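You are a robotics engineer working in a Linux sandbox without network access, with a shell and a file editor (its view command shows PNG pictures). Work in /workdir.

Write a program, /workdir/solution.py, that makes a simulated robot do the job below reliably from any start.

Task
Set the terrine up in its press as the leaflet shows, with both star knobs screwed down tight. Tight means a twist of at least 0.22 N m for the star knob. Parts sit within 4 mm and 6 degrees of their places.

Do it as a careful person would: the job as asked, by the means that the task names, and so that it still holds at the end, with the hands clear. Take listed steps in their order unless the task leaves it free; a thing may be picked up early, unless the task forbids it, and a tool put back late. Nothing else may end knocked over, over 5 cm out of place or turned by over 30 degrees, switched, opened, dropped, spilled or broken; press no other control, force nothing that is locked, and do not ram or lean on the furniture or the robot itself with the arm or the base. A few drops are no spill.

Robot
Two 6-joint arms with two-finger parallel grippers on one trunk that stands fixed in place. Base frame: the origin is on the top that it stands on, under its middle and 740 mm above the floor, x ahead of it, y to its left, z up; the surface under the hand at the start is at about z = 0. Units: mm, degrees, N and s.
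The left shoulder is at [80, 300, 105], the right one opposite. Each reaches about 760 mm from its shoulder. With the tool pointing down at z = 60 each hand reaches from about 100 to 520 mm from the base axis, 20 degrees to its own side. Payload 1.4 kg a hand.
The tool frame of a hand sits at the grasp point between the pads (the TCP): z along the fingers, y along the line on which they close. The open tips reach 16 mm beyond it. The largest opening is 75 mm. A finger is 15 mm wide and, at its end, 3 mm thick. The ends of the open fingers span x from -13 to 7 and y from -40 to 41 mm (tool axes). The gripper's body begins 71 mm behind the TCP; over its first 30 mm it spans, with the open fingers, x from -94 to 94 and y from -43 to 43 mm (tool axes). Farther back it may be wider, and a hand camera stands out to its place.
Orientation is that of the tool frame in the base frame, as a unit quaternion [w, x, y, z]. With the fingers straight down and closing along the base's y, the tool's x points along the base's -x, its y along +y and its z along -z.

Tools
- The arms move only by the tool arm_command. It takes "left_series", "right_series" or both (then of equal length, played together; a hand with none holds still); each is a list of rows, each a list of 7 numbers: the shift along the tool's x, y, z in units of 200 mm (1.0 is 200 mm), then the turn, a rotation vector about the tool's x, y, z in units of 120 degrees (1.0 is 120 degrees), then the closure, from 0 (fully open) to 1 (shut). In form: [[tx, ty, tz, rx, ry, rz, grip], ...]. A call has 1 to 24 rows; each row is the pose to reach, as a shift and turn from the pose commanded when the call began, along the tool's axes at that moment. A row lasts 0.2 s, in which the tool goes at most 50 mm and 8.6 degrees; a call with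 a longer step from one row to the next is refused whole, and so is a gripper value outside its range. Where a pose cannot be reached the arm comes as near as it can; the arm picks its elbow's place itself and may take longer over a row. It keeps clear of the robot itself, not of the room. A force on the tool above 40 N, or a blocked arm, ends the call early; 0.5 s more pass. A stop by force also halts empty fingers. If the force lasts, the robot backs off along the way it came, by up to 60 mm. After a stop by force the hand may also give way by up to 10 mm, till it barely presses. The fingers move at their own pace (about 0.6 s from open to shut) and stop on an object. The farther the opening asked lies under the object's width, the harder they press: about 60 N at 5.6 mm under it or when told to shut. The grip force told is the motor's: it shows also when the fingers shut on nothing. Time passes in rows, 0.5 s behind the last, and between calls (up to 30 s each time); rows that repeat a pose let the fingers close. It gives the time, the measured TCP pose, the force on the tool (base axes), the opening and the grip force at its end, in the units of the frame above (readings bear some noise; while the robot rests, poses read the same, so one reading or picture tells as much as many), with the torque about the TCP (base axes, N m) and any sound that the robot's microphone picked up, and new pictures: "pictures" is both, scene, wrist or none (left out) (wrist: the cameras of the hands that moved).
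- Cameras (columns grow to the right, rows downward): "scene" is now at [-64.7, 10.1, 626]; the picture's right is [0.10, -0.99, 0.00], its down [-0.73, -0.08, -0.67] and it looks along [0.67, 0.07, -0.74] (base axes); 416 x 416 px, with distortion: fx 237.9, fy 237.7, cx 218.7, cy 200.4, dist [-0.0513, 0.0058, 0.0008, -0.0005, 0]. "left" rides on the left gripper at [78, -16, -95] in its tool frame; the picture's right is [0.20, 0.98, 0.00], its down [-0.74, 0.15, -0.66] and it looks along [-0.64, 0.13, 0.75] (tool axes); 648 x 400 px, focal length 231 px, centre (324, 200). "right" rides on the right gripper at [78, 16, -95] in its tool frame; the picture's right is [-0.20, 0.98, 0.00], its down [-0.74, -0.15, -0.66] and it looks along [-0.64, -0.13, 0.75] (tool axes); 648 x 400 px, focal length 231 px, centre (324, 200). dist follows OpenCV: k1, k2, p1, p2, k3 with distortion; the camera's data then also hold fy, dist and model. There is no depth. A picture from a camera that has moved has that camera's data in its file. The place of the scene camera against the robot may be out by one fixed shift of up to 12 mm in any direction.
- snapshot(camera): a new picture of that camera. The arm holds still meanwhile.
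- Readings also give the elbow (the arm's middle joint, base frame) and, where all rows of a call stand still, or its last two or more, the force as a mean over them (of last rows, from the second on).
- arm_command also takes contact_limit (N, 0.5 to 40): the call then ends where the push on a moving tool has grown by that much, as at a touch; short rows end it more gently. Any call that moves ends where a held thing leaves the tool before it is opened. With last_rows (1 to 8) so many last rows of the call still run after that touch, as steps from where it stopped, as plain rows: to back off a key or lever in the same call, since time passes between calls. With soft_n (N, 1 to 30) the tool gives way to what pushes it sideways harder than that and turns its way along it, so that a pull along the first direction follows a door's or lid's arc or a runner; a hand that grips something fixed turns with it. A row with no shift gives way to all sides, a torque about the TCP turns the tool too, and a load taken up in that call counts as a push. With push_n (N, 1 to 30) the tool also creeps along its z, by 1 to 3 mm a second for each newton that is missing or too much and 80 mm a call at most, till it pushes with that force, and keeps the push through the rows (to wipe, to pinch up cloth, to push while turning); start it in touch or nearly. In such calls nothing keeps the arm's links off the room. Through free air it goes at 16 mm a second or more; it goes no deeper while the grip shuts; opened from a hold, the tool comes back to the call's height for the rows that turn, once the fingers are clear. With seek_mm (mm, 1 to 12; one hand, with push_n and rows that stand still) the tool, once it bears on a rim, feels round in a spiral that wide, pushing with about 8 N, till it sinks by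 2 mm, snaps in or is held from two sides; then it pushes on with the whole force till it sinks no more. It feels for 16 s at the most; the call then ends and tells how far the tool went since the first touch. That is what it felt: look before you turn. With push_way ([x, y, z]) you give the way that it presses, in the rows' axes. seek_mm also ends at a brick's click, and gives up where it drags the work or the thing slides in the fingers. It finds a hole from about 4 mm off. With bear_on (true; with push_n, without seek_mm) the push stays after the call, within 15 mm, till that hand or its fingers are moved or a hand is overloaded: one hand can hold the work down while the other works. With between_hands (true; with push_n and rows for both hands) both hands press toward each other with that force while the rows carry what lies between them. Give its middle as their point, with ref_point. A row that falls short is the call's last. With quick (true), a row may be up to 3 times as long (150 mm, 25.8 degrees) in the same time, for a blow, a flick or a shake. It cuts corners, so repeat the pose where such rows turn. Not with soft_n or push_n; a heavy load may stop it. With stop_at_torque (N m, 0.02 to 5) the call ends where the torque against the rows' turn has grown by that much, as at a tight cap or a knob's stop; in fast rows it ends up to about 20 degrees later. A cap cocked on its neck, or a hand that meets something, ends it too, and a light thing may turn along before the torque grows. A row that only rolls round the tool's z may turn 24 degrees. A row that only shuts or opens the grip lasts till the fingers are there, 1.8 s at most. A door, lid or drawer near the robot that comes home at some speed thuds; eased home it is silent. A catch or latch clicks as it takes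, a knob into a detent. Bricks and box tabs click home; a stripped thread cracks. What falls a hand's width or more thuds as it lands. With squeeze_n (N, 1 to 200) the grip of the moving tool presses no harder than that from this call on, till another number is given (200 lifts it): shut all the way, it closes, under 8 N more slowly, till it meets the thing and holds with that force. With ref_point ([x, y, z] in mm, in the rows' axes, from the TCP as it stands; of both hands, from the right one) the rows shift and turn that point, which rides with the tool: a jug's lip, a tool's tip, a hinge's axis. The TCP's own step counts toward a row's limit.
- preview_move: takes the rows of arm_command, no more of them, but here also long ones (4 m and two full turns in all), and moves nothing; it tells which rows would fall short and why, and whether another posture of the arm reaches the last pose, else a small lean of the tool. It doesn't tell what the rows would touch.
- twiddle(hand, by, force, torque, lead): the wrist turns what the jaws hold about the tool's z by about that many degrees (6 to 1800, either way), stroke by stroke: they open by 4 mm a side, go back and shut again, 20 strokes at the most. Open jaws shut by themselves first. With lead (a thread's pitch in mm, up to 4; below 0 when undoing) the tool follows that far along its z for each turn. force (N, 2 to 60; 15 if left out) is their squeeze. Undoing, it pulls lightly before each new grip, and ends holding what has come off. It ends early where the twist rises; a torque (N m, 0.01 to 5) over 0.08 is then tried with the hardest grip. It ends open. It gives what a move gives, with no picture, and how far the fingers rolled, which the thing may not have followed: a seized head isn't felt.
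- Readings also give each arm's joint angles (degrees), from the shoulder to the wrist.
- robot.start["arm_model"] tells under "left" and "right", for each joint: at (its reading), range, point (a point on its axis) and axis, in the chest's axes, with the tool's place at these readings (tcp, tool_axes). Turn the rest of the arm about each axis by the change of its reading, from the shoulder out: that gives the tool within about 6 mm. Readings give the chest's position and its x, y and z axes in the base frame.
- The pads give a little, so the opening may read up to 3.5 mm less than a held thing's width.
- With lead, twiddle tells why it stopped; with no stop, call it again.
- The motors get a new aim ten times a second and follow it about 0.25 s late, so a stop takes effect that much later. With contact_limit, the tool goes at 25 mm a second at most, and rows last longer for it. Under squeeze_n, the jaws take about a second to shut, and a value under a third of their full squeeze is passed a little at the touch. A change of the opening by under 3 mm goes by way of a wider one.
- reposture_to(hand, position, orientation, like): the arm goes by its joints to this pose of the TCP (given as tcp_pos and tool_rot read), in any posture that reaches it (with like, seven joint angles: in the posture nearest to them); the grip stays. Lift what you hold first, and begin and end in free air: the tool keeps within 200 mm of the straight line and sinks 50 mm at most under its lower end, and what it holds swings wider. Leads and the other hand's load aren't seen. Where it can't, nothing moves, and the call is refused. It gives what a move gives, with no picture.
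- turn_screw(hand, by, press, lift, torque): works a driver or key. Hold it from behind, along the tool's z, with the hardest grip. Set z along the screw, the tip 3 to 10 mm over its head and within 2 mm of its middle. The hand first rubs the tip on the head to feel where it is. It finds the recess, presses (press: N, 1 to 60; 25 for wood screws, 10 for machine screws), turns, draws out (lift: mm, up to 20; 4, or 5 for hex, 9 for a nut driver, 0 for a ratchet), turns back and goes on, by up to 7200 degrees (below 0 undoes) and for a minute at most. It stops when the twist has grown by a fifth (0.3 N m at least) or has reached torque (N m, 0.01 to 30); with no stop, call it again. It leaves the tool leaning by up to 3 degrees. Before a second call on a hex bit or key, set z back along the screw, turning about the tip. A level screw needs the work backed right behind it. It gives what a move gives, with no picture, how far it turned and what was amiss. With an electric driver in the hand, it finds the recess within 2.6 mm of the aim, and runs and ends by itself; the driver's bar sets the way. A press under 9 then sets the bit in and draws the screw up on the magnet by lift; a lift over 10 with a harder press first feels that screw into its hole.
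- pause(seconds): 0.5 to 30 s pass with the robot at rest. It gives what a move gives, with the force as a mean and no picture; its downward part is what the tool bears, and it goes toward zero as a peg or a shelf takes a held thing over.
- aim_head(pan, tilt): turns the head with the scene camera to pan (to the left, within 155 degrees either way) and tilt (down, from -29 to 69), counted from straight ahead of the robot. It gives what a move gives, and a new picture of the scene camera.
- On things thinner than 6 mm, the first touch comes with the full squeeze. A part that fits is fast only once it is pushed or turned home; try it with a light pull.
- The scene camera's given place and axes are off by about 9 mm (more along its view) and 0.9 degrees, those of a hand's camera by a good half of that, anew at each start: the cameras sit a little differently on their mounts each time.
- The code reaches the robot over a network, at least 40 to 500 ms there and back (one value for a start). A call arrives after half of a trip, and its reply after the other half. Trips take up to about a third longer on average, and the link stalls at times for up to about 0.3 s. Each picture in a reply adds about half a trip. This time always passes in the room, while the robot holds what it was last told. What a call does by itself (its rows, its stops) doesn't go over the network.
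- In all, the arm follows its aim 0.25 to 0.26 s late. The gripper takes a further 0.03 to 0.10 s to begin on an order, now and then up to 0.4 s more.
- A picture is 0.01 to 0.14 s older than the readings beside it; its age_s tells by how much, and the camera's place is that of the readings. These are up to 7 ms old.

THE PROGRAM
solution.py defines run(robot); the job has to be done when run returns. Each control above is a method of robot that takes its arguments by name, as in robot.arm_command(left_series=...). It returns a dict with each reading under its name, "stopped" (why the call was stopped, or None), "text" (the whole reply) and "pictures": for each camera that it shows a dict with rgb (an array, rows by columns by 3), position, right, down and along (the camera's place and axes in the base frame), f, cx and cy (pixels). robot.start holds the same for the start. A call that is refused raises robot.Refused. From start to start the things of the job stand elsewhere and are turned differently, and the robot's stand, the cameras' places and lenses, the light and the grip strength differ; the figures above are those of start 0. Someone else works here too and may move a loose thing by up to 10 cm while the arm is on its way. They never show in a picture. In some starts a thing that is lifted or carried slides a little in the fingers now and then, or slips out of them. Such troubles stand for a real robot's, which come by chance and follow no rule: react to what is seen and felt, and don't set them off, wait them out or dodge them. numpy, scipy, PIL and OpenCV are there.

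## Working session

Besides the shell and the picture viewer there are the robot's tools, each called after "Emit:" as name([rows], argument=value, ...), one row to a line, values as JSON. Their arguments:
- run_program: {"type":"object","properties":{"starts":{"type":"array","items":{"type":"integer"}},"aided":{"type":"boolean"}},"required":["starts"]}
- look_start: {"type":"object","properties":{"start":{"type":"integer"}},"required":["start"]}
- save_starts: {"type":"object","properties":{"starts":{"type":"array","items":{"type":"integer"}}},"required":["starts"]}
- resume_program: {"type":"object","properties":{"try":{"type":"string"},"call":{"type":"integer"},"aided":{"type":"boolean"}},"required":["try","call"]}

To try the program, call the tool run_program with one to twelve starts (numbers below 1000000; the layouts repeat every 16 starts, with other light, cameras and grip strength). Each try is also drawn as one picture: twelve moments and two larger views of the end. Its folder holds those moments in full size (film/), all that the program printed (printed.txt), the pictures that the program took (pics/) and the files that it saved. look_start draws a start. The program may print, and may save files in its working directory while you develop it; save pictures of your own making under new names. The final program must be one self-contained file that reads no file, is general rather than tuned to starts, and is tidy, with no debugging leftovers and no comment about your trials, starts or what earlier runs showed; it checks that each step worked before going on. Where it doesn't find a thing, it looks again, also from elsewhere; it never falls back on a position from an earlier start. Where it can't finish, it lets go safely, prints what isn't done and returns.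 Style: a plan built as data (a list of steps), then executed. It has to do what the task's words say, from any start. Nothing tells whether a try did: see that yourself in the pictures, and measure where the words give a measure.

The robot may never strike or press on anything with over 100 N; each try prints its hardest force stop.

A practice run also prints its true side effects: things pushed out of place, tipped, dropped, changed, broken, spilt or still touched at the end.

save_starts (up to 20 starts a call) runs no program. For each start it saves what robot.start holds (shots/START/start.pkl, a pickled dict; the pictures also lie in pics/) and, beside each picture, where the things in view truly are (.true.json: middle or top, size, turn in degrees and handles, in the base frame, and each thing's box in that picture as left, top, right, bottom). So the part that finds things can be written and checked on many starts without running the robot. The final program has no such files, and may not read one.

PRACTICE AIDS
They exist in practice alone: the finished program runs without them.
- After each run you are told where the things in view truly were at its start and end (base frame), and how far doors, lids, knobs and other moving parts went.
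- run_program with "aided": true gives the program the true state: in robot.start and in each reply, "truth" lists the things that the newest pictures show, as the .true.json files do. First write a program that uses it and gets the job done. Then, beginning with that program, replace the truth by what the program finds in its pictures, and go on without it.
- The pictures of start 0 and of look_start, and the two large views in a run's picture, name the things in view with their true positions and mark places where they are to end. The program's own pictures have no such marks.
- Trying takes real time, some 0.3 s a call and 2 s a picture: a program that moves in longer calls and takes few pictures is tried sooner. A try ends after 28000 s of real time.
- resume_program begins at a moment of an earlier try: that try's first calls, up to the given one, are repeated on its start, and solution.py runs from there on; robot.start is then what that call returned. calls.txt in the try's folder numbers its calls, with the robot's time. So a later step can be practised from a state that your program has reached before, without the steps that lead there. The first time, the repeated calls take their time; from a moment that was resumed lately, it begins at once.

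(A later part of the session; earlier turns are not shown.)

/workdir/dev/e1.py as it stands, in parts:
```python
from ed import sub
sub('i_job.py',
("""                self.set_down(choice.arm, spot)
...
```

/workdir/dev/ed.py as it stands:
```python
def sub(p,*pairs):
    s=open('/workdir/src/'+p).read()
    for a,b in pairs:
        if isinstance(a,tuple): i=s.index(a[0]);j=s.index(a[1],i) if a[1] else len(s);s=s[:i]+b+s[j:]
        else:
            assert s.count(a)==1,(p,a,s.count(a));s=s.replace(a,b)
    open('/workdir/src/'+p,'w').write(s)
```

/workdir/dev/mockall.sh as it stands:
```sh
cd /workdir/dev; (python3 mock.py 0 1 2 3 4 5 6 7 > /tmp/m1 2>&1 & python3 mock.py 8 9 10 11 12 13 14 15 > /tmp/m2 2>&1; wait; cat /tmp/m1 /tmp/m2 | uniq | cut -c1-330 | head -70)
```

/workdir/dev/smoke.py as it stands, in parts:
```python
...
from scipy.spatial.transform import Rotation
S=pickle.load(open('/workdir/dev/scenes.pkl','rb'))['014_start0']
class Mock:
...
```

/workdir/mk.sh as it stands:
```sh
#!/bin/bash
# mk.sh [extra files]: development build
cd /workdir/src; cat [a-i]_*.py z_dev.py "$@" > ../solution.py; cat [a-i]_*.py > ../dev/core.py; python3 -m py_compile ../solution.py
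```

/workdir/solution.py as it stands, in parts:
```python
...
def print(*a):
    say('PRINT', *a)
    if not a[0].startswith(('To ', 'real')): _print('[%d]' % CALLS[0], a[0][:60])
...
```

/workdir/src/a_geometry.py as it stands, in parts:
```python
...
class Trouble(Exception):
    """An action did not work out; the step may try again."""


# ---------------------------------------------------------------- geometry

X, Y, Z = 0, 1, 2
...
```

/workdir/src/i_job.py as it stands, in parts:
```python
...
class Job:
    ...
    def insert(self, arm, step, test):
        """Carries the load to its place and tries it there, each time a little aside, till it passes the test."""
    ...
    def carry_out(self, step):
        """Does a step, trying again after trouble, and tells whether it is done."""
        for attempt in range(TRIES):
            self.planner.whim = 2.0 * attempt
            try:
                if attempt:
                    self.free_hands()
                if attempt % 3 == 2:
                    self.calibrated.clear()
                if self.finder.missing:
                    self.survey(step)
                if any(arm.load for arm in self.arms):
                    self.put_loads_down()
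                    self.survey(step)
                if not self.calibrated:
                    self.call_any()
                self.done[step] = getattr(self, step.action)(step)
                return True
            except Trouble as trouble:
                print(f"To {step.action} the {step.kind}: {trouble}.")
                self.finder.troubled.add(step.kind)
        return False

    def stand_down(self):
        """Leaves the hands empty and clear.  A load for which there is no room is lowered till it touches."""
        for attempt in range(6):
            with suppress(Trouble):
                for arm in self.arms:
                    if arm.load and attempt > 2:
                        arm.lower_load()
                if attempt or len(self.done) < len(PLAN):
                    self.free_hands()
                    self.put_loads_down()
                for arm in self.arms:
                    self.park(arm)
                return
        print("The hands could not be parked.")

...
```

```bash
cd /workdir; cat src/c_vision.py src/d_belief.py
```

```text
# ---------------------------------------------------------------- pictures

RANDOM = np.random.default_rng(0)
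# How each contrast mixes red, green and blue, in pictures scaled so that the table's wood is (1, 1, 1).
MIXES = np.array([(0, 0, 0.7), (-0.55, -0.45, 0), (-0.72, -0.3, 0.33), (1.6, -1.6, 0), (0.33, 0.33, 0.33),
                  (-0.5, 0, 0.5)], np.float32)
FAINT = 0.035  # the slope per pixel at which an edge counts half
SWELL = 0.5  # pixels by which a picture may show things too large or small
Fit = namedtuple("Fit", "offset information support length")


def wood_colour(rgb):
    """The commonest warm colour of a picture."""
    image = cv2.GaussianBlur(rgb.astype(np.float32), (0, 0), 1) + 4
    red, yellow = np.log(image[..., 0] / image[..., 1]), np.log(image[..., 1] / image[..., 2])
    warm = (red + yellow > 0.33) & (red + yellow < 1.2) & (image[..., 0] > 70) & (red > 0) & (yellow > 0)
    counts, marks, _ = np.histogram2d(red[warm], yellow[warm], 60, [[0, 0.9], [0, 0.9]])
    i, j = np.unravel_index(cv2.GaussianBlur(counts, (0, 0), 1.5).argmax(), counts.shape)
    return np.median(image[warm & (abs(red - marks[i]) < 0.07) & (abs(yellow - marks[j]) < 0.12)], 0)


def ramp(value, none, full):
    return np.clip((value - none) / (full - none), 0, 1)


def likeness(colours, tint):
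    """How far colours, taken against the wood, are grey or white (LIGHT), DARK, BLUE or ORANGE."""
    red, green, blue = np.moveaxis(np.log(colours + 0.03), -1, 0)
    cool, bright = blue - red, colours.mean(-1)
    if tint == LIGHT:
        grey = ramp(cool, 0.1, 0.26) * ramp(cool, 0.85, 0.6) * ramp(2 * green - red - blue, 0.4, 0.2)
        return grey * ramp(bright, 0.3, 0.5)
    if tint == DARK:
        return ramp(bright, 0.55, 0.3) * ramp(cool, 1.2, 0.7)
    if tint == BLUE:
        return ramp(cool, 0.5, 0.85) * ramp(blue - green, 0.15, 0.35)
    return ramp(red - green, 0.08, 0.22)


def pick(image, pixels):
    pixels = pixels.astype(np.float32)
    return cv2.remap(image, pixels[..., 0], pixels[..., 1], cv2.INTER_LINEAR, borderMode=cv2.BORDER_REPLICATE)


class Picture:
    """One camera picture, with its colours taken against the table's wood."""

    def __init__(self, data, wood):
        self.data, self.size = data, np.array(data["rgb"].shape[1::-1])
        axes = np.array([data["right"], data["down"], data["along"]], float).T
        self.pose = frame(Rotation.from_matrix(axes).as_matrix(), data["position"])
        self.image = cv2.GaussianBlur((data["rgb"] / wood).astype(np.float32), (0, 0), 0.6)
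        self.covered = np.zeros(self.image.shape[:2], np.uint8)
        self.fields, self.joints = {}, None

    def project(self, points):
        """Pixels of points given in the camera's frame."""
        data, depth = self.data, np.maximum(points[..., 2], 5)
        x, y = np.clip(points[..., 0] / depth, -2, 2), np.clip(points[..., 1] / depth, -2, 2)
        if data.get("dist") is not None:
            k1, k2, p1, p2, k3 = data["dist"][:5]
            r = x * x + y * y
            swell = 1 + r * (k1 + r * (k2 + r * k3))
            x, y = (x * swell + 2 * p1 * x * y + p2 * (r + 2 * x * x),
                    y * swell + 2 * p2 * x * y + p1 * (r + 2 * y * y))
        return np.stack([data["f"] * x + data["cx"], data.get("fy", data["f"]) * y + data["cy"]], -1) - 0.5

    def index(self, pixels):
        pixels = np.clip(pixels + 0.5, 0, self.size - 1).astype(int)
        return pixels[..., 1], pixels[..., 0]

    def shows(self, pixels):
        return ((pixels > 2) & (pixels < self.size - 3)).all(-1) & (self.covered[self.index(pixels)] == 0)

    def cover(self, points, margin):
        """Takes the hull of some points out of the picture."""
        hull = cv2.convexHull(self.project(points).round().astype(np.int32))
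        cv2.fillConvexPoly(self.covered, hull, 1)
        cv2.polylines(self.covered, [hull], True, 1, 2 * margin)

    def field(self, contrast, blur):
        """Blurred directions of one contrast's edges, as complex numbers; for metal the angle is doubled."""
        if (contrast, blur) not in self.fields:
            level = cv2.GaussianBlur(self.image.mean(2), (0, 0), 2) + 0.2
            slopes = []
            for mix in MIXES[[METAL, COOL] if contrast == METAL else [contrast]]:
                mixed = self.image @ mix
                slopes.append((cv2.Sobel(mixed, -1, 1, 0) + 1j * cv2.Sobel(mixed, -1, 0, 1)) / (-8 * level))
            power = sum(abs(slope) ** 2 for slope in slopes)
            field = sum(slope ** 2 for slope in slopes) if contrast == METAL else slopes[0] * np.sqrt(power)
            field = field / (power + (1.5 * FAINT) ** 2) * (self.covered == 0)
            self.fields[contrast, blur] = (cv2.GaussianBlur(field.real, (0, 0), blur)
                                           + 1j * cv2.GaussianBlur(field.imag, (0, 0), blur))
        return self.fields[contrast, blur]

    def edges_near(self, pixels, outward, contrasts, reach):
        """For each model point: how far out the likeliest edge lies, and how clear it is."""
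        steps = np.arange(-reach - 1, reach + 1.1, 0.5)
        line = pixels[:, None] + outward[:, None] * steps[:, None]
        along = (outward[:, ::-1] * (1, -1))[:, None]
        colours = sum(pick(self.image, line + k * along) for k in (-1, 0, 1)) / 3
        drop = (colours[:, :-2] - colours[:, 2:]) / (colours.mean((1, 2), keepdims=True) + 0.2)
        slope = np.where((contrasts == METAL)[:, None], np.hypot(drop @ MIXES[METAL], drop @ MIXES[COOL]),
                         np.maximum((drop * MIXES[contrasts][:, None]).sum(2), 0))
        before, here, after = slope[:, :-2], slope[:, 1:-1], slope[:, 2:]
        places = steps[2:-2] + np.clip((before - after) / np.minimum(before - 2 * here + after, -1e-9) / 4, -0.3, 0.3)
        clear = (here >= before) * (here > after) * here ** 2 / (here ** 2 + FAINT ** 2)
        clear = clear * np.minimum(here / 0.15, 1) ** 0.3 * np.exp(-(places / (0.4 * reach)) ** 2 / 2)
        inside = colours[contrasts == BLUE][:, np.maximum(np.arange(len(steps) - 4) - 4, 0)]
        clear[contrasts == BLUE] *= ramp(inside[..., 2] / (inside[..., 0] + 0.01), 1.3, 1.7)
        best = np.arange(len(pixels)), clear.argmax(1)
        return places[best], clear[best]


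class Sighting:
    """Fits a shape to one picture.  seen is its expected pose before the camera and spread the covariance
    of that pose in its own axes; others lists the (shape, pose before the camera) that may hide it."""

    def __init__(self, picture, shape, seen, spread, others=()):
        self.picture, self.shape, self.seen, self.spread, self.others = picture, shape, seen, spread, others

    def visible(self, offset):
        """The edge points in view: their places, pixels, outward normals, lengths in pixels and contrasts."""
        pose = self.seen @ twist(offset)
        points, runs, contrasts = self.shape.edges(inv(pose)[:3, 3])
        before = put(pose, points)
        pixels = self.picture.project(before)
        keep = (before[:, 2] > 30) & self.picture.shows(pixels)
        keep[keep] = in_sight(np.zeros(3), before[keep], self.others)
        points, pixels = points[keep], pixels[keep]
        along = self.picture.project(put(pose, points + runs[keep] / 10)) - pixels
        lengths = norm(along, axis=1) + 1e-9
        return points, pixels, along[:, ::-1] * (-1, 1) / lengths[:, None], lengths * 10, contrasts[keep]

    def guesses(self):
        """Offsets to start from: where the pose is uncertain, the best of many random ones."""
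        points, pixels, outward, lengths, contrasts = self.visible(np.zeros(6))
        if len(points) < 8:
            return [], 0
        few = slice(None, None, 1 + len(points) // 120)
        points, pixels, normals, contrasts = points[few], pixels[few], outward[few] @ (1, 1j), contrasts[few]
        root = np.linalg.cholesky(self.spread)

        def project(offsets):
            return self.picture.project(put(self.seen @ twist(offsets), points))

        stray = np.sqrt(((project(root.T) - pixels) ** 2).sum(0).mean())
        best, scale = np.zeros((1, 6)), 1.3
        while stray * scale > 1.2:
            blur = float(np.clip(round(stray * scale / 4), 1, 5))
            count = int(np.clip(400 * stray * scale, 1000, 6000))
            draws = best[RANDOM.integers(len(best), size=count)] + RANDOM.normal(size=(count, 6)) * scale
            rows, columns = self.picture.index(project(draws @ root.T))
            score = np.zeros(count)
            for contrast in set(contrasts):
                some = contrasts == contrast
                wanted = np.conj(normals[some] ** (2 if contrast == METAL else 1))
                found = self.picture.field(contrast, blur)[rows[:, some], columns[:, some]]
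                score += np.maximum((found * wanted).real, 0) @ lengths[few][some]
            score *= np.exp(-0.006 * (draws ** 2).sum(1))
            best, scale = draws[np.argsort(-score)[:25]], scale / 3.5
        starts = []
        for offset in np.r_[best @ root.T]:
            if len(starts) < 3 and all(abs(project(offset) - project(start)).max() > 2 for start in starts):
                starts.append(offset)
        return starts + [np.zeros(6)] * bool(1 < stray < 6), stray

    def refine(self, offset):
        """Moves the shape onto the edges nearby, which may all seem a little swollen or shrunk.

        The support is the share of its edges that are found; ends and sides count alike, however long they are.
        """
        prior, state = np.diag(np.full(7, 1 / SWELL ** 2)), np.r_[offset, 0]
        prior[:6, :6] = np.linalg.inv(self.spread)
        for reach in (5, 4, 3, 2.5, 2, 2):
            points, pixels, outward, lengths, contrasts = self.visible(state[:6])
            if len(points) < 8:
                return None
            misses, clear = self.picture.edges_near(pixels + outward * state[6], outward, contrasts, reach)
            nudged = self.picture.project(put(self.seen @ twist(state[:6] + np.eye(6) * 0.01), points))
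            slopes = np.vstack([((nudged - pixels) * outward).sum(2) / 0.01, np.ones(len(points))])
            weighted = slopes * (clear * lengths / 4)
            known = weighted @ slopes.T
            state = state + np.linalg.solve(known + prior, weighted @ misses - prior @ state)
        information = known[:6, :6] - np.outer(known[6, :6], known[6, :6]) / (known + prior)[6, 6]
        shares = lengths * slopes[:2] ** 2 / ((slopes[:2] ** 2).sum(0) + 1e-9) + 10 * lengths / lengths.sum()
        return Fit(state[:6], information, np.mean(shares @ clear / shares.sum(1)), lengths.sum())

    def fit(self):
        fits = [fit for fit in map(self.refine, self.guesses()[0]) if fit]
        prior = np.linalg.inv(self.spread)
        return max(fits, key=lambda fit: fit.support - 0.004 * fit.offset @ prior @ fit.offset, default=None)


# ---------------------------------------------------------------- what the robot believes

NO_CHANGE = np.zeros(144)  # room for the whole state of the filter
FIT_ERROR = np.array([0.2, 0.2, 0.25, 0.15, 0.15, 0.08])
STACK_ERROR = 4 * FIT_ERROR
ON_TABLE = np.array([1, 1, 0.02, 0.02, 0.02, 0.6])
LEAST_SUPPORT, NO_SUPPORT = 0.4, 0.27  # the shares of its edges that show a thing to be there, or not


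class Thing:
    """A part.  Its pose is in the frame of its carrier: a hand, the press or, with none, the base."""

    def __init__(self, belief, kind):
        self.kind, self.shape, self.part = kind, SHAPES.get(kind), PARTS.get(kind)
        self.pose, self.carrier, self.found, self.support, self.riders = np.eye(4), None, False, 0, []
        self.slot = belief.enlist(self, np.ones(6))

    @property
    def held(self):
        return isinstance(self.carrier, Arm)

    @property
    def known(self):
        return self.found and (not isinstance(self.carrier, Thing) or self.carrier.known)

    @property
    def middle(self):
        return self.place() @ shift(z=self.shape.height / 2)

    def correct(self, change):
        self.pose = self.pose @ twist(change)

    def forget(self):
        """Keeps only where it was last believed to be."""
        self.pose, self.carrier, self.found = self.place(), None, False

    def place(self, change=NO_CHANGE):
        pose = self.pose @ twist(change[..., self.slot])
        return self.carrier.place(change) @ pose if self.carrier else pose

    def scatter(self, sizes):
        """The covariance, in its own axes, of shifts and turns along and about its carrier's axes."""
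        if not self.held:
            return scatter(self.pose, sizes)
        axes = untwist(inv(self.pose) @ twist(np.eye(6) * 0.01) @ self.pose).T * 100
        return (axes * np.square(sizes)) @ axes.T


class Forecast:
    """What is expected of a pose that is a function of the filter's state, and how surely."""

    def __init__(self, belief, function, error=FIT_ERROR):
        self.belief, self.function, self.pose, self.error = belief, function, function(NO_CHANGE), error
        self.slopes = untwist(inv(self.pose) @ function(np.eye(len(belief.covariance)) * 0.01)).T * 100

    def spread(self):
        return self.slopes @ self.belief.covariance @ self.slopes.T + np.diag(self.error ** 2)

    def learn(self, offset, information):
        """Takes in a measurement, given by the offset that is likeliest with it and by its information."""
        cross, spread = self.belief.covariance @ self.slopes.T, self.spread()
        gain, change = cross @ np.linalg.inv(spread), np.zeros(len(cross))
        for _ in range(3):
            change += gain @ (offset - untwist(inv(self.pose) @ self.function(change)))
        drop = cross @ information @ np.linalg.solve(np.eye(6) + spread @ information, cross.T)
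        self.belief.covariance -= (drop + drop.T) / 2
        for member in self.belief.members:
            member.correct(change[member.slot])


class Belief:
    """A Kalman filter over the errors of the cameras and arms and the poses of the things."""

    def __init__(self):
        self.members, self.covariance = [], np.zeros((0, 0))

    def enlist(self, member, sizes):
        first = len(self.covariance)
        self.members.append(member)
        self.covariance = np.pad(self.covariance, (0, len(sizes)))
        self.covariance[first:, first:] = np.diag(sizes ** 2)
        return np.arange(first, len(self.covariance))

    def backup(self):
        return deepcopy((self.covariance, [{name: value for name, value in vars(member).items()
                                            if name in ("errors", "pose")} for member in self.members]))

    def restore(self, backup):
        self.covariance, estimates = deepcopy(backup)
        for member, estimate in zip(self.members, estimates):
            vars(member).update(estimate)

    def fade(self, slot, keep, sizes):
        self.covariance[slot] *= keep
        self.covariance[:, slot] *= keep
        self.covariance[slot, slot] += (1 - keep ** 2) * np.square(sizes)

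    def doubt(self, thing, sizes):
        """Allows that a thing has moved on its carrier."""
        self.covariance[np.ix_(thing.slot, thing.slot)] += thing.scatter(sizes)

    def assume(self, thing, pose, sizes, carrier=None, spin=0):
        """Starts afresh from a pose, give or take the sizes and a spin about the thing's own axis."""
        thing.pose, thing.carrier, thing.found = pose, carrier, True
        self.fade(thing.slot, 0, 0.01 + spin * np.eye(6)[5])
        self.doubt(thing, sizes)

    def hand_over(self, thing, carrier, sizes):
        """Gives a thing, where it is, to another carrier."""
        forecast = Forecast(self, lambda change: inv(carrier.place(change)) @ thing.place(change)
                            if carrier else thing.place(change))
        self.covariance[thing.slot] = forecast.slopes @ self.covariance
        self.covariance[:, thing.slot] = self.covariance @ forecast.slopes.T
        thing.pose, thing.carrier = forecast.pose, carrier
        self.doubt(thing, sizes)

    def constrain(self, thing, pose, sizes):
        """Learns that a thing has a pose on its carrier, give or take the sizes."""
        forecast = Forecast(self, lambda change: thing.pose @ twist(change[..., thing.slot]))
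        spread, slack = forecast.spread(), thing.scatter(sizes)
        forecast.learn(spread @ np.linalg.solve(spread + slack, untwist(inv(thing.pose) @ pose)), np.linalg.inv(slack))

    def observe(self, eye, picture, thing, others=(), drifts=(), least=LEAST_SUPPORT):
        """Measures a thing in a picture; it may have drifted in one of the given ways.

        Tells whether it is there, or None if the picture leaves that open.  A thing with riders is first
        fitted together with them, lest their edges be taken for its own.
        """
        def measure(shape, hiding, drifts, error):
            forecast = Forecast(self, lambda change: inv(eye.camera(picture, change)) @ thing.place(change), error)
            hiding = [(other.shape, forecast.pose @ inv(thing.place()) @ other.place()) for other in hiding]

            def fit_after(drift):
                return Sighting(picture, shape, forecast.pose, forecast.spread() + thing.scatter(drift), hiding).fit()

            drift = np.zeros(6)
            fit = fit_after(drift)
            if not fit or fit.length < 20:
                return NO_SUPPORT
            for sizes in drifts:
                moved = fit.support < 0.85 and fit_after(sizes)
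                if moved and moved.length > 0.7 * fit.length and moved.support > max(fit.support, 0.45) + 0.1:
                    fit, drift = moved, sizes
            if fit.support > least:
                self.doubt(thing, drift)
                forecast.learn(fit.offset, fit.information)
            return fit.support

        if thing.riders:
            stack = Stack([(thing.shape, np.eye(4))] + [(rider.shape, rider.pose) for rider in thing.riders])
            rest = [other for other in others if other not in thing.riders]
            thing.support = measure(stack, rest, drifts, STACK_ERROR)
            if thing.support > least:
                measure(thing.shape, others, (), FIT_ERROR)
        else:
            thing.support = measure(thing.shape, others, drifts, FIT_ERROR)
        return True if thing.support > least else False if thing.support < NO_SUPPORT else None
```

```bash
cd /workdir; cat > /tmp/e3.py <<'EOF'
import sys; sys.path.insert(0,'/workdir/dev')
from ed import sub
sub('a_geometry.py',('''    """An action did not work out; the step may try again."""
''','''    """An action did not work out; the step may try again."""


MISHAPS = (Trouble, ValueError)  # the latter where a fit or a plan breaks down numerically
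'''))
sub('i_job.py',('''            except Trouble as trouble:
                print(f"To''','''            except MISHAPS as trouble:
                print(f"To'''),('''        for attempt in range(6):
            with suppress(Trouble):''','''        for attempt in range(6):
            with suppress(*MISHAPS):'''))
EOF
python3 /tmp/e3.py; ./mk.sh; bash dev/mockall.sh | grep -c "both knobs are tight"; cat src/[a-i]_*.py > solution.py; awk 'length>120' solution.py | wc -l; python3 -m pyflakes solution.py 2>&1 | head; wc solution.py; cat dev/smoke.py | head -40
```

```text
16
0
python3.13: No module named pyflakes
  2068  12978 104854 solution.py
# runs the built solution.py on a mock robot with stored head pictures and useless wrist pictures
import os;os.environ['OPENBLAS_NUM_THREADS']='1'
import sys,pickle,numpy as np,runpy
os.makedirs('/tmp/smoke',exist_ok=True);os.chdir('/tmp/smoke')
import importlib.util
sp=importlib.util.spec_from_file_location('sol','/workdir/solution.py');sol=importlib.util.module_from_spec(sp);sp.loader.exec_module(sol)
from scipy.spatial.transform import Rotation
S=pickle.load(open('/workdir/dev/scenes.pkl','rb'))['014_start0']
class Mock:
    class Refused(Exception): pass
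    def __init__(s):
        s.start=pickle.load(open('/workdir/shots/0/start.pkl','rb'));s.o=dict(s.start);s.o.pop('pictures')
        s.M={h:sol.frame(Rotation.from_quat(np.roll(s.o[h+'_tool_rot'],-1)).as_matrix(),s.o[h+'_tcp_pos']) for h in sol.SIDES};s.n=0
    def arm_command(s,**k):
        for h,side in sol.SIDES.items():
            if h+'_series' in k:
                R=np.array(k[h+'_series']);M=s.M[h]=s.M[h]@sol.twist(R[-1,:6]*np.repeat([200,120],3));q=sol.backward(side,M)
                s.o[h+'_tcp_pos']=M[:3,3];s.o[h+'_tool_rot']=np.roll(Rotation.from_matrix(M[:3,:3]).as_quat(),1);s.o[h+'_joint angles']=np.insert(q,2,0);s.o[h+'_gripper_width']=75*(1-R[-1,6])
        return dict(s.o,stopped=None,text='')
    def reposture_to(s,**k): return dict(s.o,stopped=None,text='')
    def aim_head(s,pan,tilt): return dict(s.o,text='',pictures={'scene':S[{32:0,-32:1}.get(pan,2)]['data']})
    def snapshot(s,camera):
        d=dict(s.start['pictures'][camera]);C=s.M[camera]@sol.lens(sol.SIDES[camera]);d.update(position=C[:3,3],right=C[:3,0],down=C[:3,1],along=C[:3,2]);return dict(text='',pictures={camera:d})
sol.TRIES=2
sol.run(Mock())
```

```bash
cd /workdir; timeout 400 python3 dev/smoke.py 2>&1 | tail -5 | cut -c1-300; mkdir -p old/src_026; cp src/* old/src_026/; cp solution.py old/solution_026.py; grep -n "say(\|pickle\|open(\|truth" solution.py | head
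```

```text
To place the tray: the press is not where it was thought to be.
To place the tray: the press is not where it was thought to be.
Not done: place the tray, place the mould, place the plate, place the block, place the block, place the bar, fasten the knob, fasten the knob.
```

Emit:
run_program(starts=[96,97,98,99,100,101,102,103,104,105,106,107])

```text
start 96: the program ran to its end; ended at 1195 s after 392 calls; force stops 0; side effects: none; picture: runs/026_start96/film.png
truly, at the start (base frame, mm): terrine press middle [380.0, 17.0, 67.0], turned -2.0 degrees; drip tray middle [287.0, 258.0, 10.0], turned 164.0 degrees; terrine mould middle [557.0, 241.0, 30.0], turned -169.0 degrees; pressing plate middle [565.0, -399.0, 18.0], turned 59.0 degrees; bridge bar middle [553.0, -83.0, 6.0], turned -92.0 degrees; pusher block middle [465.0, -233.0, 20.0], turned -140.0 degrees; pusher block middle [399.0, -230.0, 20.0], turned 143.0 degrees; star knob middle [405.0, -93.0, 12.0], turned -155.0 degrees; star knob middle [290.0, -199.0, 12.0], turned -136.0 degrees; tart shell middle [357.0, -487.0, 12.0], turned 124.0 degrees; salmon cone middle [463.0, -518.0, 49.0], turned 90.0 degrees; tart shell middle [277.0, -487.0, 12.0], turned 90.0 degrees; avocado cone middle [527.0, -518.0, 49.0], turned 90.0 degrees; pastry tray middle [317.0, -527.0, 6.0], turned -90.0 degrees; cone stand middle [495.0, -550.0, 15.0], turned -90.0 degrees; tart shell middle [357.0, -567.0, 12.0], turned 141.0 degrees
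truly, at the end (base frame, mm): terrine press middle [380.0, 17.0, 67.0], turned -2.0 degrees; drip tray middle [380.0, 17.0, 21.0], turned 178.0 degrees; terrine mould middle [379.0, 17.0, 45.0], turned 178.0 degrees; pressing plate middle [378.0, 17.0, 78.0], turned 178.0 degrees; bridge bar middle [379.0, 17.0, 116.0], turned 178.0 degrees; star knob middle [262.0, 22.0, 134.0], turned -121.0 degrees; star knob middle [498.0, 13.0, 134.0], turned -66.0 degrees
To place the tray: the left arm stopped: stopped in row 9 (left hand): the held thing left the tool; the commanded pose is now the measured one.
The terrine is in its press and both knobs are tight.

start 97: the program ran to its end; ended at 1228 s after 429 calls; force stops 0; side effects: none; picture: runs/026_start97/film.png
truly, at the start (base frame, mm): terrine press middle [459.0, -220.0, 67.0], turned -70.0 degrees; drip tray middle [173.0, -28.0, 10.0], turned -48.0 degrees; terrine mould middle [559.0, 82.0, 30.0], turned 171.0 degrees; pressing plate middle [571.0, -526.0, 18.0], turned -172.0 degrees; bridge bar middle [315.0, -229.0, 6.0], turned -86.0 degrees; pusher block middle [205.0, -267.0, 20.0], turned -112.0 degrees; pusher block middle [390.0, -556.0, 20.0], turned 131.0 degrees; star knob middle [368.0, -435.0, 12.0], turned 162.0 degrees; star knob middle [285.0, -566.0, 12.0], turned -60.0 degrees; tart shell middle [277.0, -687.0, 12.0], turned 90.0 degrees; pump spout middle [405.0, 452.0, 36.0], turned -90.0 degrees; pastry tray middle [317.0, -727.0, 6.0], turned -90.0 degrees; tart shell middle [277.0, -767.0, 12.0], turned 107.0 degrees; tart shell middle [357.0, -687.0, 12.0], turned 124.0 degrees; drying block middle [405.0, 530.0, 10.0], turned -90.0 degrees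; salmon cone middle [463.0, -718.0, 49.0], turned 90.0 degrees
truly, at the end (base frame, mm): terrine press middle [459.0, -220.0, 67.0], turned -70.0 degrees; drip tray middle [459.0, -220.0, 21.0], turned -70.0 degrees; terrine mould middle [460.0, -219.0, 45.0], turned -70.0 degrees; pressing plate middle [460.0, -220.0, 78.0], turned 110.0 degrees; bridge bar middle [459.0, -219.0, 116.0], turned 110.0 degrees; pusher block middle [475.0, -264.0, 90.0], turned 13.0 degrees; pusher block middle [442.0, -175.0, 90.0], turned 164.0 degrees; star knob middle [500.0, -330.0, 134.0], turned -157.0 degrees; star knob middle [418.0, -109.0, 134.0], turned 63.0 degrees
To fasten the knob: the knob is not where it was thought to be.
The terrine is in its press and both knobs are tight.

start 98: the program ran to its end; ended at 1214 s after 433 calls; force stops 0; side effects: none; picture: runs/026_start98/film.png
truly, at the start (base frame, mm): terrine press middle [365.0, 39.0, 67.0], turned -95.0 degrees; drip tray middle [256.0, 421.0, 10.0], turned 109.0 degrees; terrine mould middle [410.0, 237.0, 30.0], turned -3.0 degrees; pressing plate middle [551.0, -223.0, 18.0], turned 6.0 degrees; bridge bar middle [172.0, 99.0, 6.0], turned 59.0 degrees; pusher block middle [451.0, -135.0, 20.0], turned 77.0 degrees; pusher block middle [314.0, -217.0, 20.0], turned -86.0 degrees; star knob middle [499.0, 23.0, 12.0], turned -34.0 degrees; star knob middle [273.0, -160.0, 12.0], turned -144.0 degrees; tart shell middle [357.0, -387.0, 12.0], turned 124.0 degrees; salmon cone middle [463.0, -418.0, 49.0], turned 90.0 degrees; tart shell middle [277.0, -387.0, 12.0], turned 90.0 degrees; pastry tray middle [317.0, -427.0, 6.0], turned -90.0 degrees; salmon cone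 middle [463.0, -482.0, 49.0], turned 90.0 degrees; tart shell middle [357.0, -467.0, 12.0], turned 141.0 degrees; cone stand middle [495.0, -450.0, 15.0], turned -90.0 degrees
truly, at the end (base frame, mm): terrine press middle [364.0, 39.0, 67.0], turned -95.0 degrees; drip tray middle [364.0, 38.0, 21.0], turned -96.0 degrees; terrine mould middle [365.0, 37.0, 45.0], turned -95.0 degrees; pressing plate middle [364.0, 38.0, 78.0], turned 84.0 degrees; bridge bar middle [364.0, 40.0, 116.0], turned 85.0 degrees; pusher block middle [359.0, -10.0, 90.0], turned 87.0 degrees; pusher block middle [368.0, 85.0, 90.0], turned 14.0 degrees; star knob middle [375.0, 156.0, 134.0], turned -35.0 degrees; star knob middle [353.0, -79.0, 134.0], turned -129.0 degrees
To fasten the knob: the knob lies otherwise than was thought.
The terrine is in its press and both knobs are tight.

start 99: the program ran to its end; ended at 1309 s after 449 calls; force stops 0; side effects: none; picture: runs/026_start99/film.png
truly, at the start (base frame, mm): terrine press middle [490.0, 87.0, 67.0], turned 92.0 degrees; drip tray middle [277.0, 238.0, 10.0], turned 16.0 degrees; terrine mould middle [570.0, 393.0, 30.0], turned 38.0 degrees; pressing plate middle [534.0, -308.0, 18.0], turned -35.0 degrees; bridge bar middle [342.0, 8.0, 6.0], turned 88.0 degrees; pusher block middle [353.0, -265.0, 20.0], turned -168.0 degrees; pusher block middle [265.0, 5.0, 20.0], turned 16.0 degrees; star knob middle [218.0, -110.0, 12.0], turned 35.0 degrees; star knob middle [270.0, -205.0, 12.0], turned 23.0 degrees; tart shell middle [357.0, -387.0, 12.0], turned 124.0 degrees; salmon cone middle [463.0, -418.0, 49.0], turned 90.0 degrees; tart shell middle [277.0, -387.0, 12.0], turned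 90.0 degrees; pastry tray middle [317.0, -427.0, 6.0], turned -90.0 degrees; salmon cone middle [463.0, -482.0, 49.0], turned 90.0 degrees; tart shell middle [357.0, -467.0, 12.0], turned 141.0 degrees; cone stand middle [495.0, -450.0, 15.0], turned -90.0 degrees
truly, at the end (base frame, mm): terrine press middle [490.0, 87.0, 67.0], turned 92.0 degrees; drip tray middle [490.0, 87.0, 21.0], turned -88.0 degrees; terrine mould middle [491.0, 88.0, 45.0], turned 92.0 degrees; pressing plate middle [490.0, 88.0, 78.0], turned 92.0 degrees; bridge bar middle [490.0, 87.0, 116.0], turned -88.0 degrees; pusher block middle [490.0, 40.0, 90.0], turned -91.0 degrees; pusher block middle [487.0, 136.0, 90.0], turned 48.0 degrees; star knob middle [485.0, 205.0, 134.0], turned 103.0 degrees; star knob middle [495.0, -31.0, 134.0], turned 100.0 degrees
To place the mould: the mould is not where it was thought to be.
The terrine is in its press and both knobs are tight.

start 100: the program ran to its end; ended at 1231 s after 435 calls; force stops 0; side effects: none; picture: runs/026_start100/film.png
truly, at the start (base frame, mm): terrine press middle [393.0, -66.0, 67.0], turned -91.0 degrees; drip tray middle [380.0, 241.0, 10.0], turned 95.0 degrees; terrine mould middle [648.0, 221.0, 30.0], turned -77.0 degrees; pressing plate middle [562.0, -437.0, 18.0], turned 131.0 degrees; bridge bar middle [186.0, -124.0, 6.0], turned 49.0 degrees; pusher block middle [345.0, -372.0, 20.0], turned -35.0 degrees; pusher block middle [251.0, -301.0, 20.0], turned 34.0 degrees; star knob middle [375.0, -271.0, 12.0], turned -27.0 degrees; star knob middle [468.0, -321.0, 12.0], turned -49.0 degrees; tart shell middle [357.0, -537.0, 12.0], turned 124.0 degrees; salmon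 cone middle [463.0, -568.0, 49.0], turned 90.0 degrees; tart shell middle [277.0, -537.0, 12.0], turned 90.0 degrees; avocado cone middle [527.0, -568.0, 49.0], turned 90.0 degrees; pastry tray middle [317.0, -577.0, 6.0], turned -90.0 degrees; pump spout middle [405.0, 602.0, 36.0], turned -90.0 degrees; cone stand middle [495.0, -600.0, 15.0], turned -90.0 degrees
truly, at the end (base frame, mm): terrine press middle [393.0, -66.0, 67.0], turned -91.0 degrees; drip tray middle [393.0, -67.0, 21.0], turned 89.0 degrees; terrine mould middle [393.0, -65.0, 45.0], turned 89.0 degrees; pressing plate middle [392.0, -67.0, 78.0], turned -91.0 degrees; bridge bar middle [393.0, -67.0, 116.0], turned 89.0 degrees; pusher block middle [391.0, -115.0, 90.0], turned 90.0 degrees; pusher block middle [394.0, -20.0, 90.0], turned 3.0 degrees; star knob middle [391.0, -184.0, 134.0], turned 20.0 degrees; star knob middle [395.0, 52.0, 134.0], turned -31.0 degrees
To place the block: the block is not where it was thought to be.
The terrine is in its press and both knobs are tight.

start 101: the program ran to its end; ended at 1241 s after 465 calls; force stops 0; side effects: none; picture: runs/026_start101/film.png
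truly, at the start (base frame, mm): terrine press middle [297.0, -34.0, 67.0], turned -171.0 degrees; drip tray middle [472.0, 339.0, 10.0], turned -90.0 degrees; terrine mould middle [600.0, 422.0, 30.0], turned 68.0 degrees; pressing plate middle [599.0, -249.0, 18.0], turned -55.0 degrees; bridge bar middle [211.0, 220.0, 6.0], turned 84.0 degrees; pusher block middle [408.0, 97.0, 20.0], turned -130.0 degrees; pusher block middle [456.0, 81.0, 20.0], turned -79.0 degrees; star knob middle [507.0, 157.0, 12.0], turned 29.0 degrees; star knob middle [351.0, -176.0, 12.0], turned -3.0 degrees; salmon cone middle [463.0, -368.0, 49.0], turned 90.0 degrees; tart shell middle [357.0, -337.0, 12.0], turned 124.0 degrees; avocado cone middle [527.0, -368.0, 49.0], turned 90.0 degrees; salmon cone middle [463.0, -432.0, 49.0], turned 90.0 degrees; pastry tray middle [317.0, -377.0, 6.0], turned -90.0 degrees; tart shell middle [277.0, -337.0, 12.0], turned 90.0 degrees; tart shell middle [357.0, -417.0, 12.0], turned 141.0 degrees
truly, at the end (base frame, mm): terrine press middle [297.0, -34.0, 67.0], turned -171.0 degrees; drip tray middle [296.0, -34.0, 21.0], turned 9.0 degrees; terrine mould middle [294.0, -33.0, 45.0], turned 8.0 degrees; pressing plate middle [295.0, -33.0, 78.0], turned 9.0 degrees; bridge bar middle [296.0, -34.0, 116.0], turned 9.0 degrees; pusher block middle [248.0, -41.0, 90.0], turned -92.0 degrees; pusher block middle [342.0, -25.0, 90.0], turned -86.0 degrees; star knob middle [180.0, -52.0, 134.0], turned -46.0 degrees; star knob middle [414.0, -16.0, 134.0], turned -32.0 degrees
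To place the bar: the left arm stopped: stopped in row 9 (left hand): the held thing left the tool; the commanded pose is now the measured one.
The terrine is in its press and both knobs are tight.

start 102: the program ran to its end; ended at 1266 s after 440 calls; force stops 0; side effects: none; picture: runs/026_start102/film.png
truly, at the start (base frame, mm): terrine press middle [352.0, 148.0, 67.0], turned -106.0 degrees; drip tray middle [195.0, 441.0, 10.0], turned 96.0 degrees; terrine mould middle [577.0, 431.0, 30.0], turned -157.0 degrees; pressing plate middle [463.0, -209.0, 18.0], turned 125.0 degrees; bridge bar middle [205.0, 126.0, 6.0], turned -95.0 degrees; pusher block middle [77.0, -23.0, 20.0], turned -50.0 degrees; pusher block middle [367.0, -55.0, 20.0], turned 45.0 degrees; star knob middle [116.0, 113.0, 12.0], turned 179.0 degrees; star knob middle [343.0, -186.0, 12.0], turned 11.0 degrees; salmon cone middle [413.0, -368.0, 49.0], turned 90.0 degrees; avocado cone middle [477.0, -368.0, 49.0], turned 90.0 degrees; tart shell middle [307.0, -337.0, 12.0], turned 124.0 degrees; salmon cone middle [413.0, -432.0, 49.0], turned 90.0 degrees; cone stand middle [445.0, -400.0, 15.0], turned -90.0 degrees; avocado cone middle [477.0, -432.0, 49.0], turned 90.0 degrees; tart shell middle [307.0, -417.0, 12.0], turned 141.0 degrees
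truly, at the end (base frame, mm): terrine press middle [352.0, 148.0, 67.0], turned -106.0 degrees; drip tray middle [352.0, 147.0, 21.0], turned -106.0 degrees; terrine mould middle [353.0, 147.0, 45.0], turned 74.0 degrees; pressing plate middle [352.0, 147.0, 78.0], turned -106.0 degrees; bridge bar middle [353.0, 147.0, 116.0], turned -106.0 degrees; pusher block middle [365.0, 194.0, 90.0], turned 24.0 degrees; pusher block middle [339.0, 100.0, 90.0], turned 58.0 degrees; star knob middle [320.0, 35.0, 134.0], turned -77.0 degrees; star knob middle [384.0, 262.0, 134.0], turned 70.0 degrees; tart shell middle [227.0, -417.0, 12.0], turned 107.0 degrees; tart shell middle [227.0, -337.0, 12.0], turned 90.0 degrees
To place the tray: the left arm stopped: stopped in row 9 (left hand): the held thing left the tool; the commanded pose is now the measured one.
To place the mould: the left arm stopped: stopped in row 9 (left hand): the held thing left the tool; the commanded pose is now the measured one.
To fasten the knob: the knob is not where it was thought to be.
The terrine is in its press and both knobs are tight.

start 103: the program ran to its end; ended at 1396 s after 450 calls; force stops 0; side effects: none; picture: runs/026_start103/film.png
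truly, at the start (base frame, mm): terrine press middle [458.0, 21.0, 67.0], turned 90.0 degrees; drip tray middle [305.0, 319.0, 10.0], turned 152.0 degrees; terrine mould middle [494.0, 326.0, 30.0], turned -64.0 degrees; pressing plate middle [449.0, -224.0, 18.0], turned -76.0 degrees; bridge bar middle [264.0, 11.0, 6.0], turned 90.0 degrees; pusher block middle [345.0, 3.0, 20.0], turned -41.0 degrees; pusher block middle [290.0, -263.0, 20.0], turned 35.0 degrees; star knob middle [345.0, 82.0, 12.0], turned -4.0 degrees; star knob middle [184.0, -98.0, 12.0], turned -113.0 degrees; tart shell middle [357.0, -387.0, 12.0], turned 124.0 degrees; salmon cone middle [463.0, -418.0, 49.0], turned 90.0 degrees; tart shell middle [277.0, -387.0, 12.0], turned 90.0 degrees; pastry tray middle [317.0, -427.0, 6.0], turned -90.0 degrees; salmon cone middle [463.0, -482.0, 49.0], turned 90.0 degrees; tart shell middle [357.0, -467.0, 12.0], turned 141.0 degrees; cone stand middle [495.0, -450.0, 15.0], turned -90.0 degrees
truly, at the end (base frame, mm): terrine press middle [457.0, 21.0, 67.0], turned 90.0 degrees; drip tray middle [458.0, 20.0, 21.0], turned 90.0 degrees; terrine mould middle [458.0, 20.0, 45.0], turned -90.0 degrees; pressing plate middle [457.0, 19.0, 78.0], turned -90.0 degrees; bridge bar middle [457.0, 21.0, 116.0], turned 90.0 degrees; pusher block middle [456.0, 68.0, 90.0], turned -26.0 degrees; pusher block middle [456.0, -29.0, 90.0], turned 126.0 degrees; star knob middle [458.0, 139.0, 134.0], turned 16.0 degrees; star knob middle [457.0, -97.0, 134.0], turned -68.0 degrees
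To place the tray: the tray is not where it was thought to be.
The terrine is in its press and both knobs are tight.

start 104: the program ran to its end; ended at 1201 s after 395 calls; force stops 0; side effects: none; picture: runs/026_start104/film.png
truly, at the start (base frame, mm): terrine press middle [403.0, 102.0, 67.0], turned 163.0 degrees; drip tray middle [264.0, 340.0, 10.0], turned 165.0 degrees; terrine mould middle [579.0, 355.0, 30.0], turned 167.0 degrees; pressing plate middle [465.0, -287.0, 18.0], turned -95.0 degrees; bridge bar middle [203.0, -53.0, 6.0], turned -95.0 degrees; pusher block middle [380.0, -125.0, 20.0], turned 6.0 degrees; pusher block middle [382.0, -226.0, 20.0], turned 88.0 degrees; star knob middle [173.0, -238.0, 12.0], turned 75.0 degrees; star knob middle [597.0, -257.0, 12.0], turned 16.0 degrees; tart shell middle [357.0, -387.0, 12.0], turned 124.0 degrees; salmon cone middle [463.0, -418.0, 49.0], turned 90.0 degrees; tart shell middle [277.0, -387.0, 12.0], turned 90.0 degrees; pastry tray middle [317.0, -427.0, 6.0], turned -90.0 degrees; salmon cone middle [463.0, -482.0, 49.0], turned 90.0 degrees; tart shell middle [357.0, -467.0, 12.0], turned 141.0 degrees; cone stand middle [495.0, -450.0, 15.0], turned -90.0 degrees
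truly, at the end (base frame, mm): terrine press middle [404.0, 103.0, 67.0], turned 163.0 degrees; drip tray middle [404.0, 102.0, 21.0], turned 163.0 degrees; terrine mould middle [403.0, 104.0, 45.0], turned 163.0 degrees; pressing plate middle [402.0, 103.0, 78.0], turned -18.0 degrees; bridge bar middle [403.0, 103.0, 116.0], turned -17.0 degrees; pusher block middle [357.0, 117.0, 90.0], turned -11.0 degrees; pusher block middle [448.0, 88.0, 90.0], turned 176.0 degrees; star knob middle [291.0, 138.0, 134.0], turned 143.0 degrees; star knob middle [517.0, 69.0, 134.0], turned 82.0 degrees
The terrine is in its press and both knobs are tight.

start 105: the program ran to its end; ended at 1338 s after 480 calls; force stops 0; side effects: none; picture: runs/026_start105/film.png
truly, at the start (base frame, mm): terrine press middle [313.0, 117.0, 67.0], turned -88.0 degrees; drip tray middle [232.0, 411.0, 10.0], turned -1.0 degrees; terrine mould middle [421.0, 465.0, 30.0], turned 97.0 degrees; pressing plate middle [398.0, -177.0, 18.0], turned -91.0 degrees; bridge bar middle [127.0, 98.0, 6.0], turned -67.0 degrees; pusher block middle [336.0, -85.0, 20.0], turned 135.0 degrees; pusher block middle [153.0, -232.0, 20.0], turned 118.0 degrees; star knob middle [74.0, -89.0, 12.0], turned 32.0 degrees; star knob middle [258.0, -140.0, 12.0], turned 58.0 degrees; avocado cone middle [427.0, -368.0, 49.0], turned 90.0 degrees; salmon cone middle [363.0, -368.0, 49.0], turned 90.0 degrees; cone stand middle [395.0, -400.0, 15.0], turned -90.0 degrees; avocado cone middle [427.0, -432.0, 49.0], turned 90.0 degrees; salmon cone middle [363.0, -432.0, 49.0], turned 90.0 degrees; tart shell middle [257.0, -337.0, 12.0], turned 124.0 degrees; tart shell middle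 [257.0, -417.0, 12.0], turned 141.0 degrees
truly, at the end (base frame, mm): terrine press middle [313.0, 117.0, 67.0], turned -88.0 degrees; drip tray middle [313.0, 117.0, 21.0], turned -88.0 degrees; terrine mould middle [314.0, 116.0, 45.0], turned -88.0 degrees; pressing plate middle [313.0, 117.0, 78.0], turned -88.0 degrees; bridge bar middle [313.0, 116.0, 116.0], turned -88.0 degrees; pusher block middle [311.0, 166.0, 90.0], turned 152.0 degrees; pusher block middle [313.0, 69.0, 90.0], turned -76.0 degrees; star knob middle [310.0, 235.0, 134.0], turned 93.0 degrees; star knob middle [317.0, -1.0, 134.0], turned 25.0 degrees; tart shell middle [177.0, -417.0, 12.0], turned 107.0 degrees; tart shell middle [177.0, -337.0, 12.0], turned 90.0 degrees
To place the bar: the bar does not go in.
The terrine is in its press and both knobs are tight.

start 106: the program ran to its end; ended at 1256 s after 428 calls; force stops 0; side effects: none; picture: runs/026_start106/film.png
truly, at the start (base frame, mm): terrine press middle [295.0, -148.0, 67.0], turned -162.0 degrees; drip tray middle [384.0, 273.0, 10.0], turned -101.0 degrees; terrine mould middle [504.0, 262.0, 30.0], turned -99.0 degrees; pressing plate middle [510.0, -348.0, 18.0], turned -84.0 degrees; bridge bar middle [258.0, 196.0, 6.0], turned -91.0 degrees; pusher block middle [499.0, -124.0, 20.0], turned 0.0 degrees; pusher block middle [350.0, -300.0, 20.0], turned 78.0 degrees; star knob middle [296.0, -328.0, 12.0], turned 100.0 degrees; star knob middle [433.0, 60.0, 12.0], turned 167.0 degrees; tart shell middle [357.0, -487.0, 12.0], turned 124.0 degrees; salmon cone middle [463.0, -518.0, 49.0], turned 90.0 degrees; tart shell middle [277.0, -487.0, 12.0], turned 90.0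 degrees; avocado cone middle [527.0, -518.0, 49.0], turned 90.0 degrees; pastry tray middle [317.0, -527.0, 6.0], turned -90.0 degrees; cone stand middle [495.0, -550.0, 15.0], turned -90.0 degrees; tart shell middle [357.0, -567.0, 12.0], turned 141.0 degrees
truly, at the end (base frame, mm): terrine press middle [295.0, -148.0, 67.0], turned -162.0 degrees; drip tray middle [294.0, -149.0, 21.0], turned 18.0 degrees; terrine mould middle [294.0, -150.0, 45.0], turned -162.0 degrees; pressing plate middle [293.0, -150.0, 78.0], turned 18.0 degrees; bridge bar middle [295.0, -149.0, 116.0], turned -162.0 degrees; pusher block middle [339.0, -135.0, 90.0], turned 19.0 degrees; pusher block middle [248.0, -164.0, 90.0], turned 112.0 degrees; star knob middle [183.0, -185.0, 134.0], turned 60.0 degrees; star knob middle [407.0, -112.0, 134.0], turned 140.0 degrees
To fasten the knob: the knob is not where it was thought to be.
The terrine is in its press and both knobs are tight.

start 107: the program ran to its end; ended at 1114 s after 384 calls; force stops 0; side effects: none; picture: runs/026_start107/film.png
truly, at the start (base frame, mm): terrine press middle [322.0, -58.0, 67.0], turned -90.0 degrees; drip tray middle [326.0, 310.0, 10.0], turned -73.0 degrees; terrine mould middle [557.0, 285.0, 30.0], turned -93.0 degrees; pressing plate middle [442.0, -367.0, 18.0], turned -78.0 degrees; bridge bar middle [162.0, 43.0, 6.0], turned 92.0 degrees; pusher block middle [339.0, -258.0, 20.0], turned -24.0 degrees; pusher block middle [459.0, -76.0, 20.0], turned 101.0 degrees; star knob middle [465.0, -134.0, 12.0], turned 119.0 degrees; star knob middle [357.0, -359.0, 12.0], turned -98.0 degrees; salmon cone middle [413.0, -518.0, 49.0], turned 90.0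 degrees; tart shell middle [307.0, -487.0, 12.0], turned 124.0 degrees; avocado cone middle [477.0, -518.0, 49.0], turned 90.0 degrees; tart shell middle [227.0, -487.0, 12.0], turned 90.0 degrees; cone stand middle [445.0, -550.0, 15.0], turned -90.0 degrees; pastry tray middle [267.0, -527.0, 6.0], turned -90.0 degrees; salmon cone middle [413.0, -582.0, 49.0], turned 90.0 degrees
truly, at the end (base frame, mm): terrine press middle [321.0, -58.0, 67.0], turned -90.0 degrees; drip tray middle [320.0, -59.0, 21.0], turned -89.0 degrees; terrine mould middle [321.0, -59.0, 45.0], turned -89.0 degrees; pressing plate middle [322.0, -59.0, 78.0], turned 91.0 degrees; bridge bar middle [321.0, -57.0, 116.0], turned 90.0 degrees; pusher block middle [320.0, -11.0, 90.0], turned 21.0 degrees; pusher block middle [321.0, -107.0, 90.0], turned 101.0 degrees; star knob middle [322.0, -176.0, 134.0], turned 100.0 degrees; star knob middle [320.0, 60.0, 134.0], turned 20.0 degrees; tart shell middle [227.0, -487.0, 12.0], turned 90.0 degrees; tart shell middle [227.0, -567.0, 12.0], turned 107.0 degrees
The terrine is in its press and both knobs are tight.
```

View /workdir/runs/026_start96/film.png

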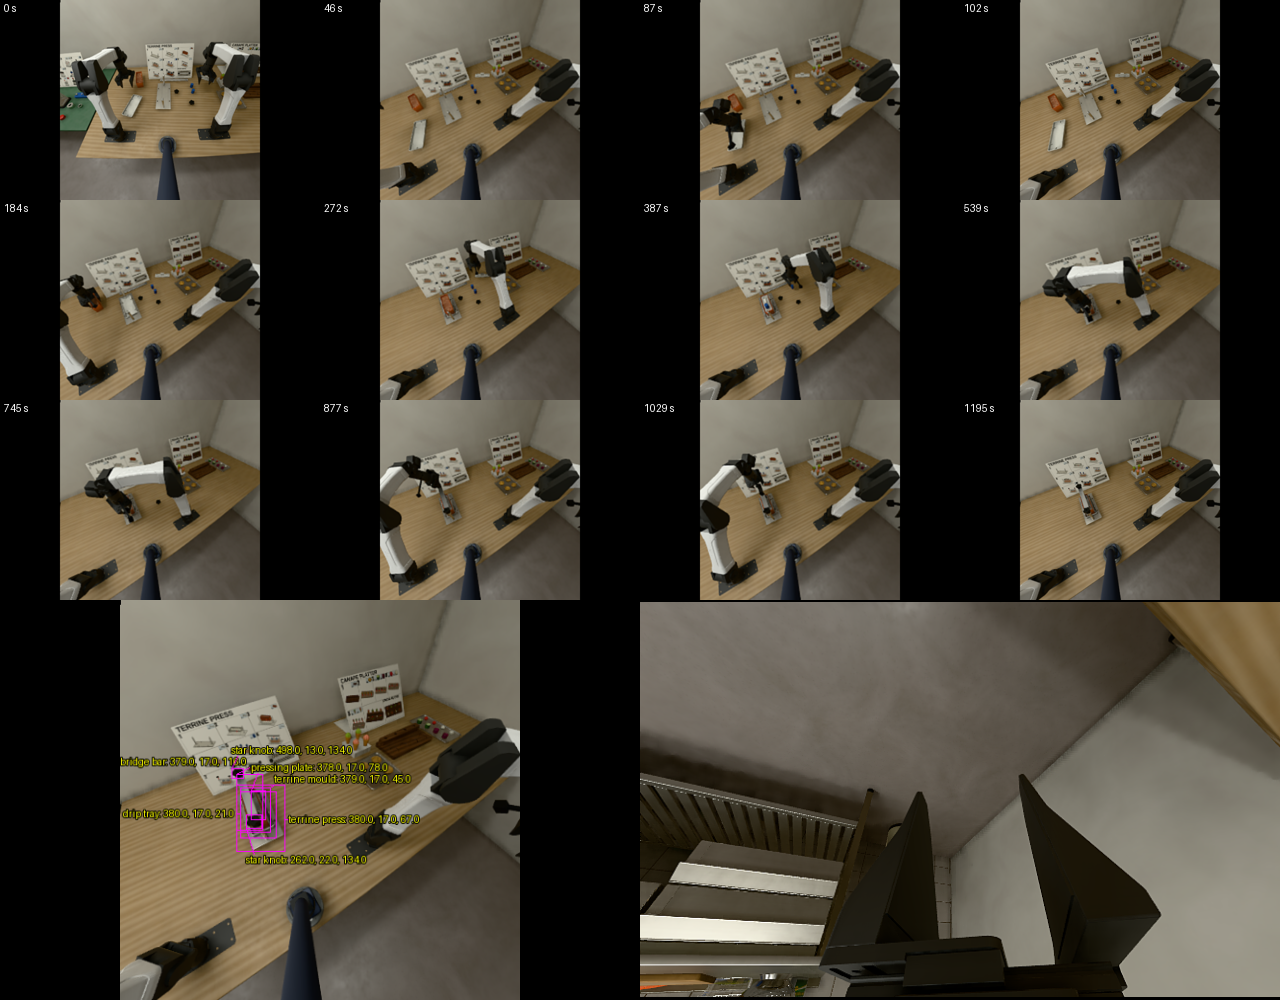

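```bash
cd /workdir; ls runs/026_start96 runs/026_start96/film; ls runs/026_start96/pics | tail -5; cat runs/026_start96/printed.txt; head -5 runs/026_start96/calls.txt | cut -c1-300; tail -12 runs/026_start96/calls.txt | cut -c1-300
```

```text
runs/026_start96:
calls.txt
film
film.png
pics
printed.txt
solution.py

runs/026_start96/film:
00_0s.png
01_46s.png
02_87s.png
03_102s.png
04_184s.png
05_272s.png
06_387s.png
07_539s.png
08_745s.png
09_877s.png
10_1029s.png
11_1195s.png
358_left.png
360_left.json
360_left.png
362_left.json
362_left.png
To place the tray: the left arm stopped: stopped in row 9 (left hand): the held thing left the tool; the commanded pose is now the measured one.
The terrine is in its press and both knobs are tight.
1 6.3 s arm_command
2 7.4 s arm_command
3 13.0 s arm_command
4 14.1 s arm_command
5 15.4 s aim_head
381 1171.7 s arm_command
382 1173.2 s arm_command
383 1174.8 s arm_command
384 1176.3 s arm_command
385 1177.8 s arm_command
386 1179.5 s arm_command
387 1180.8 s arm_command
388 1182.4 s arm_command
389 1185.2 s arm_command
390 1188.3 s arm_command
391 1193.9 s arm_command
392 1194.8 s arm_command
```

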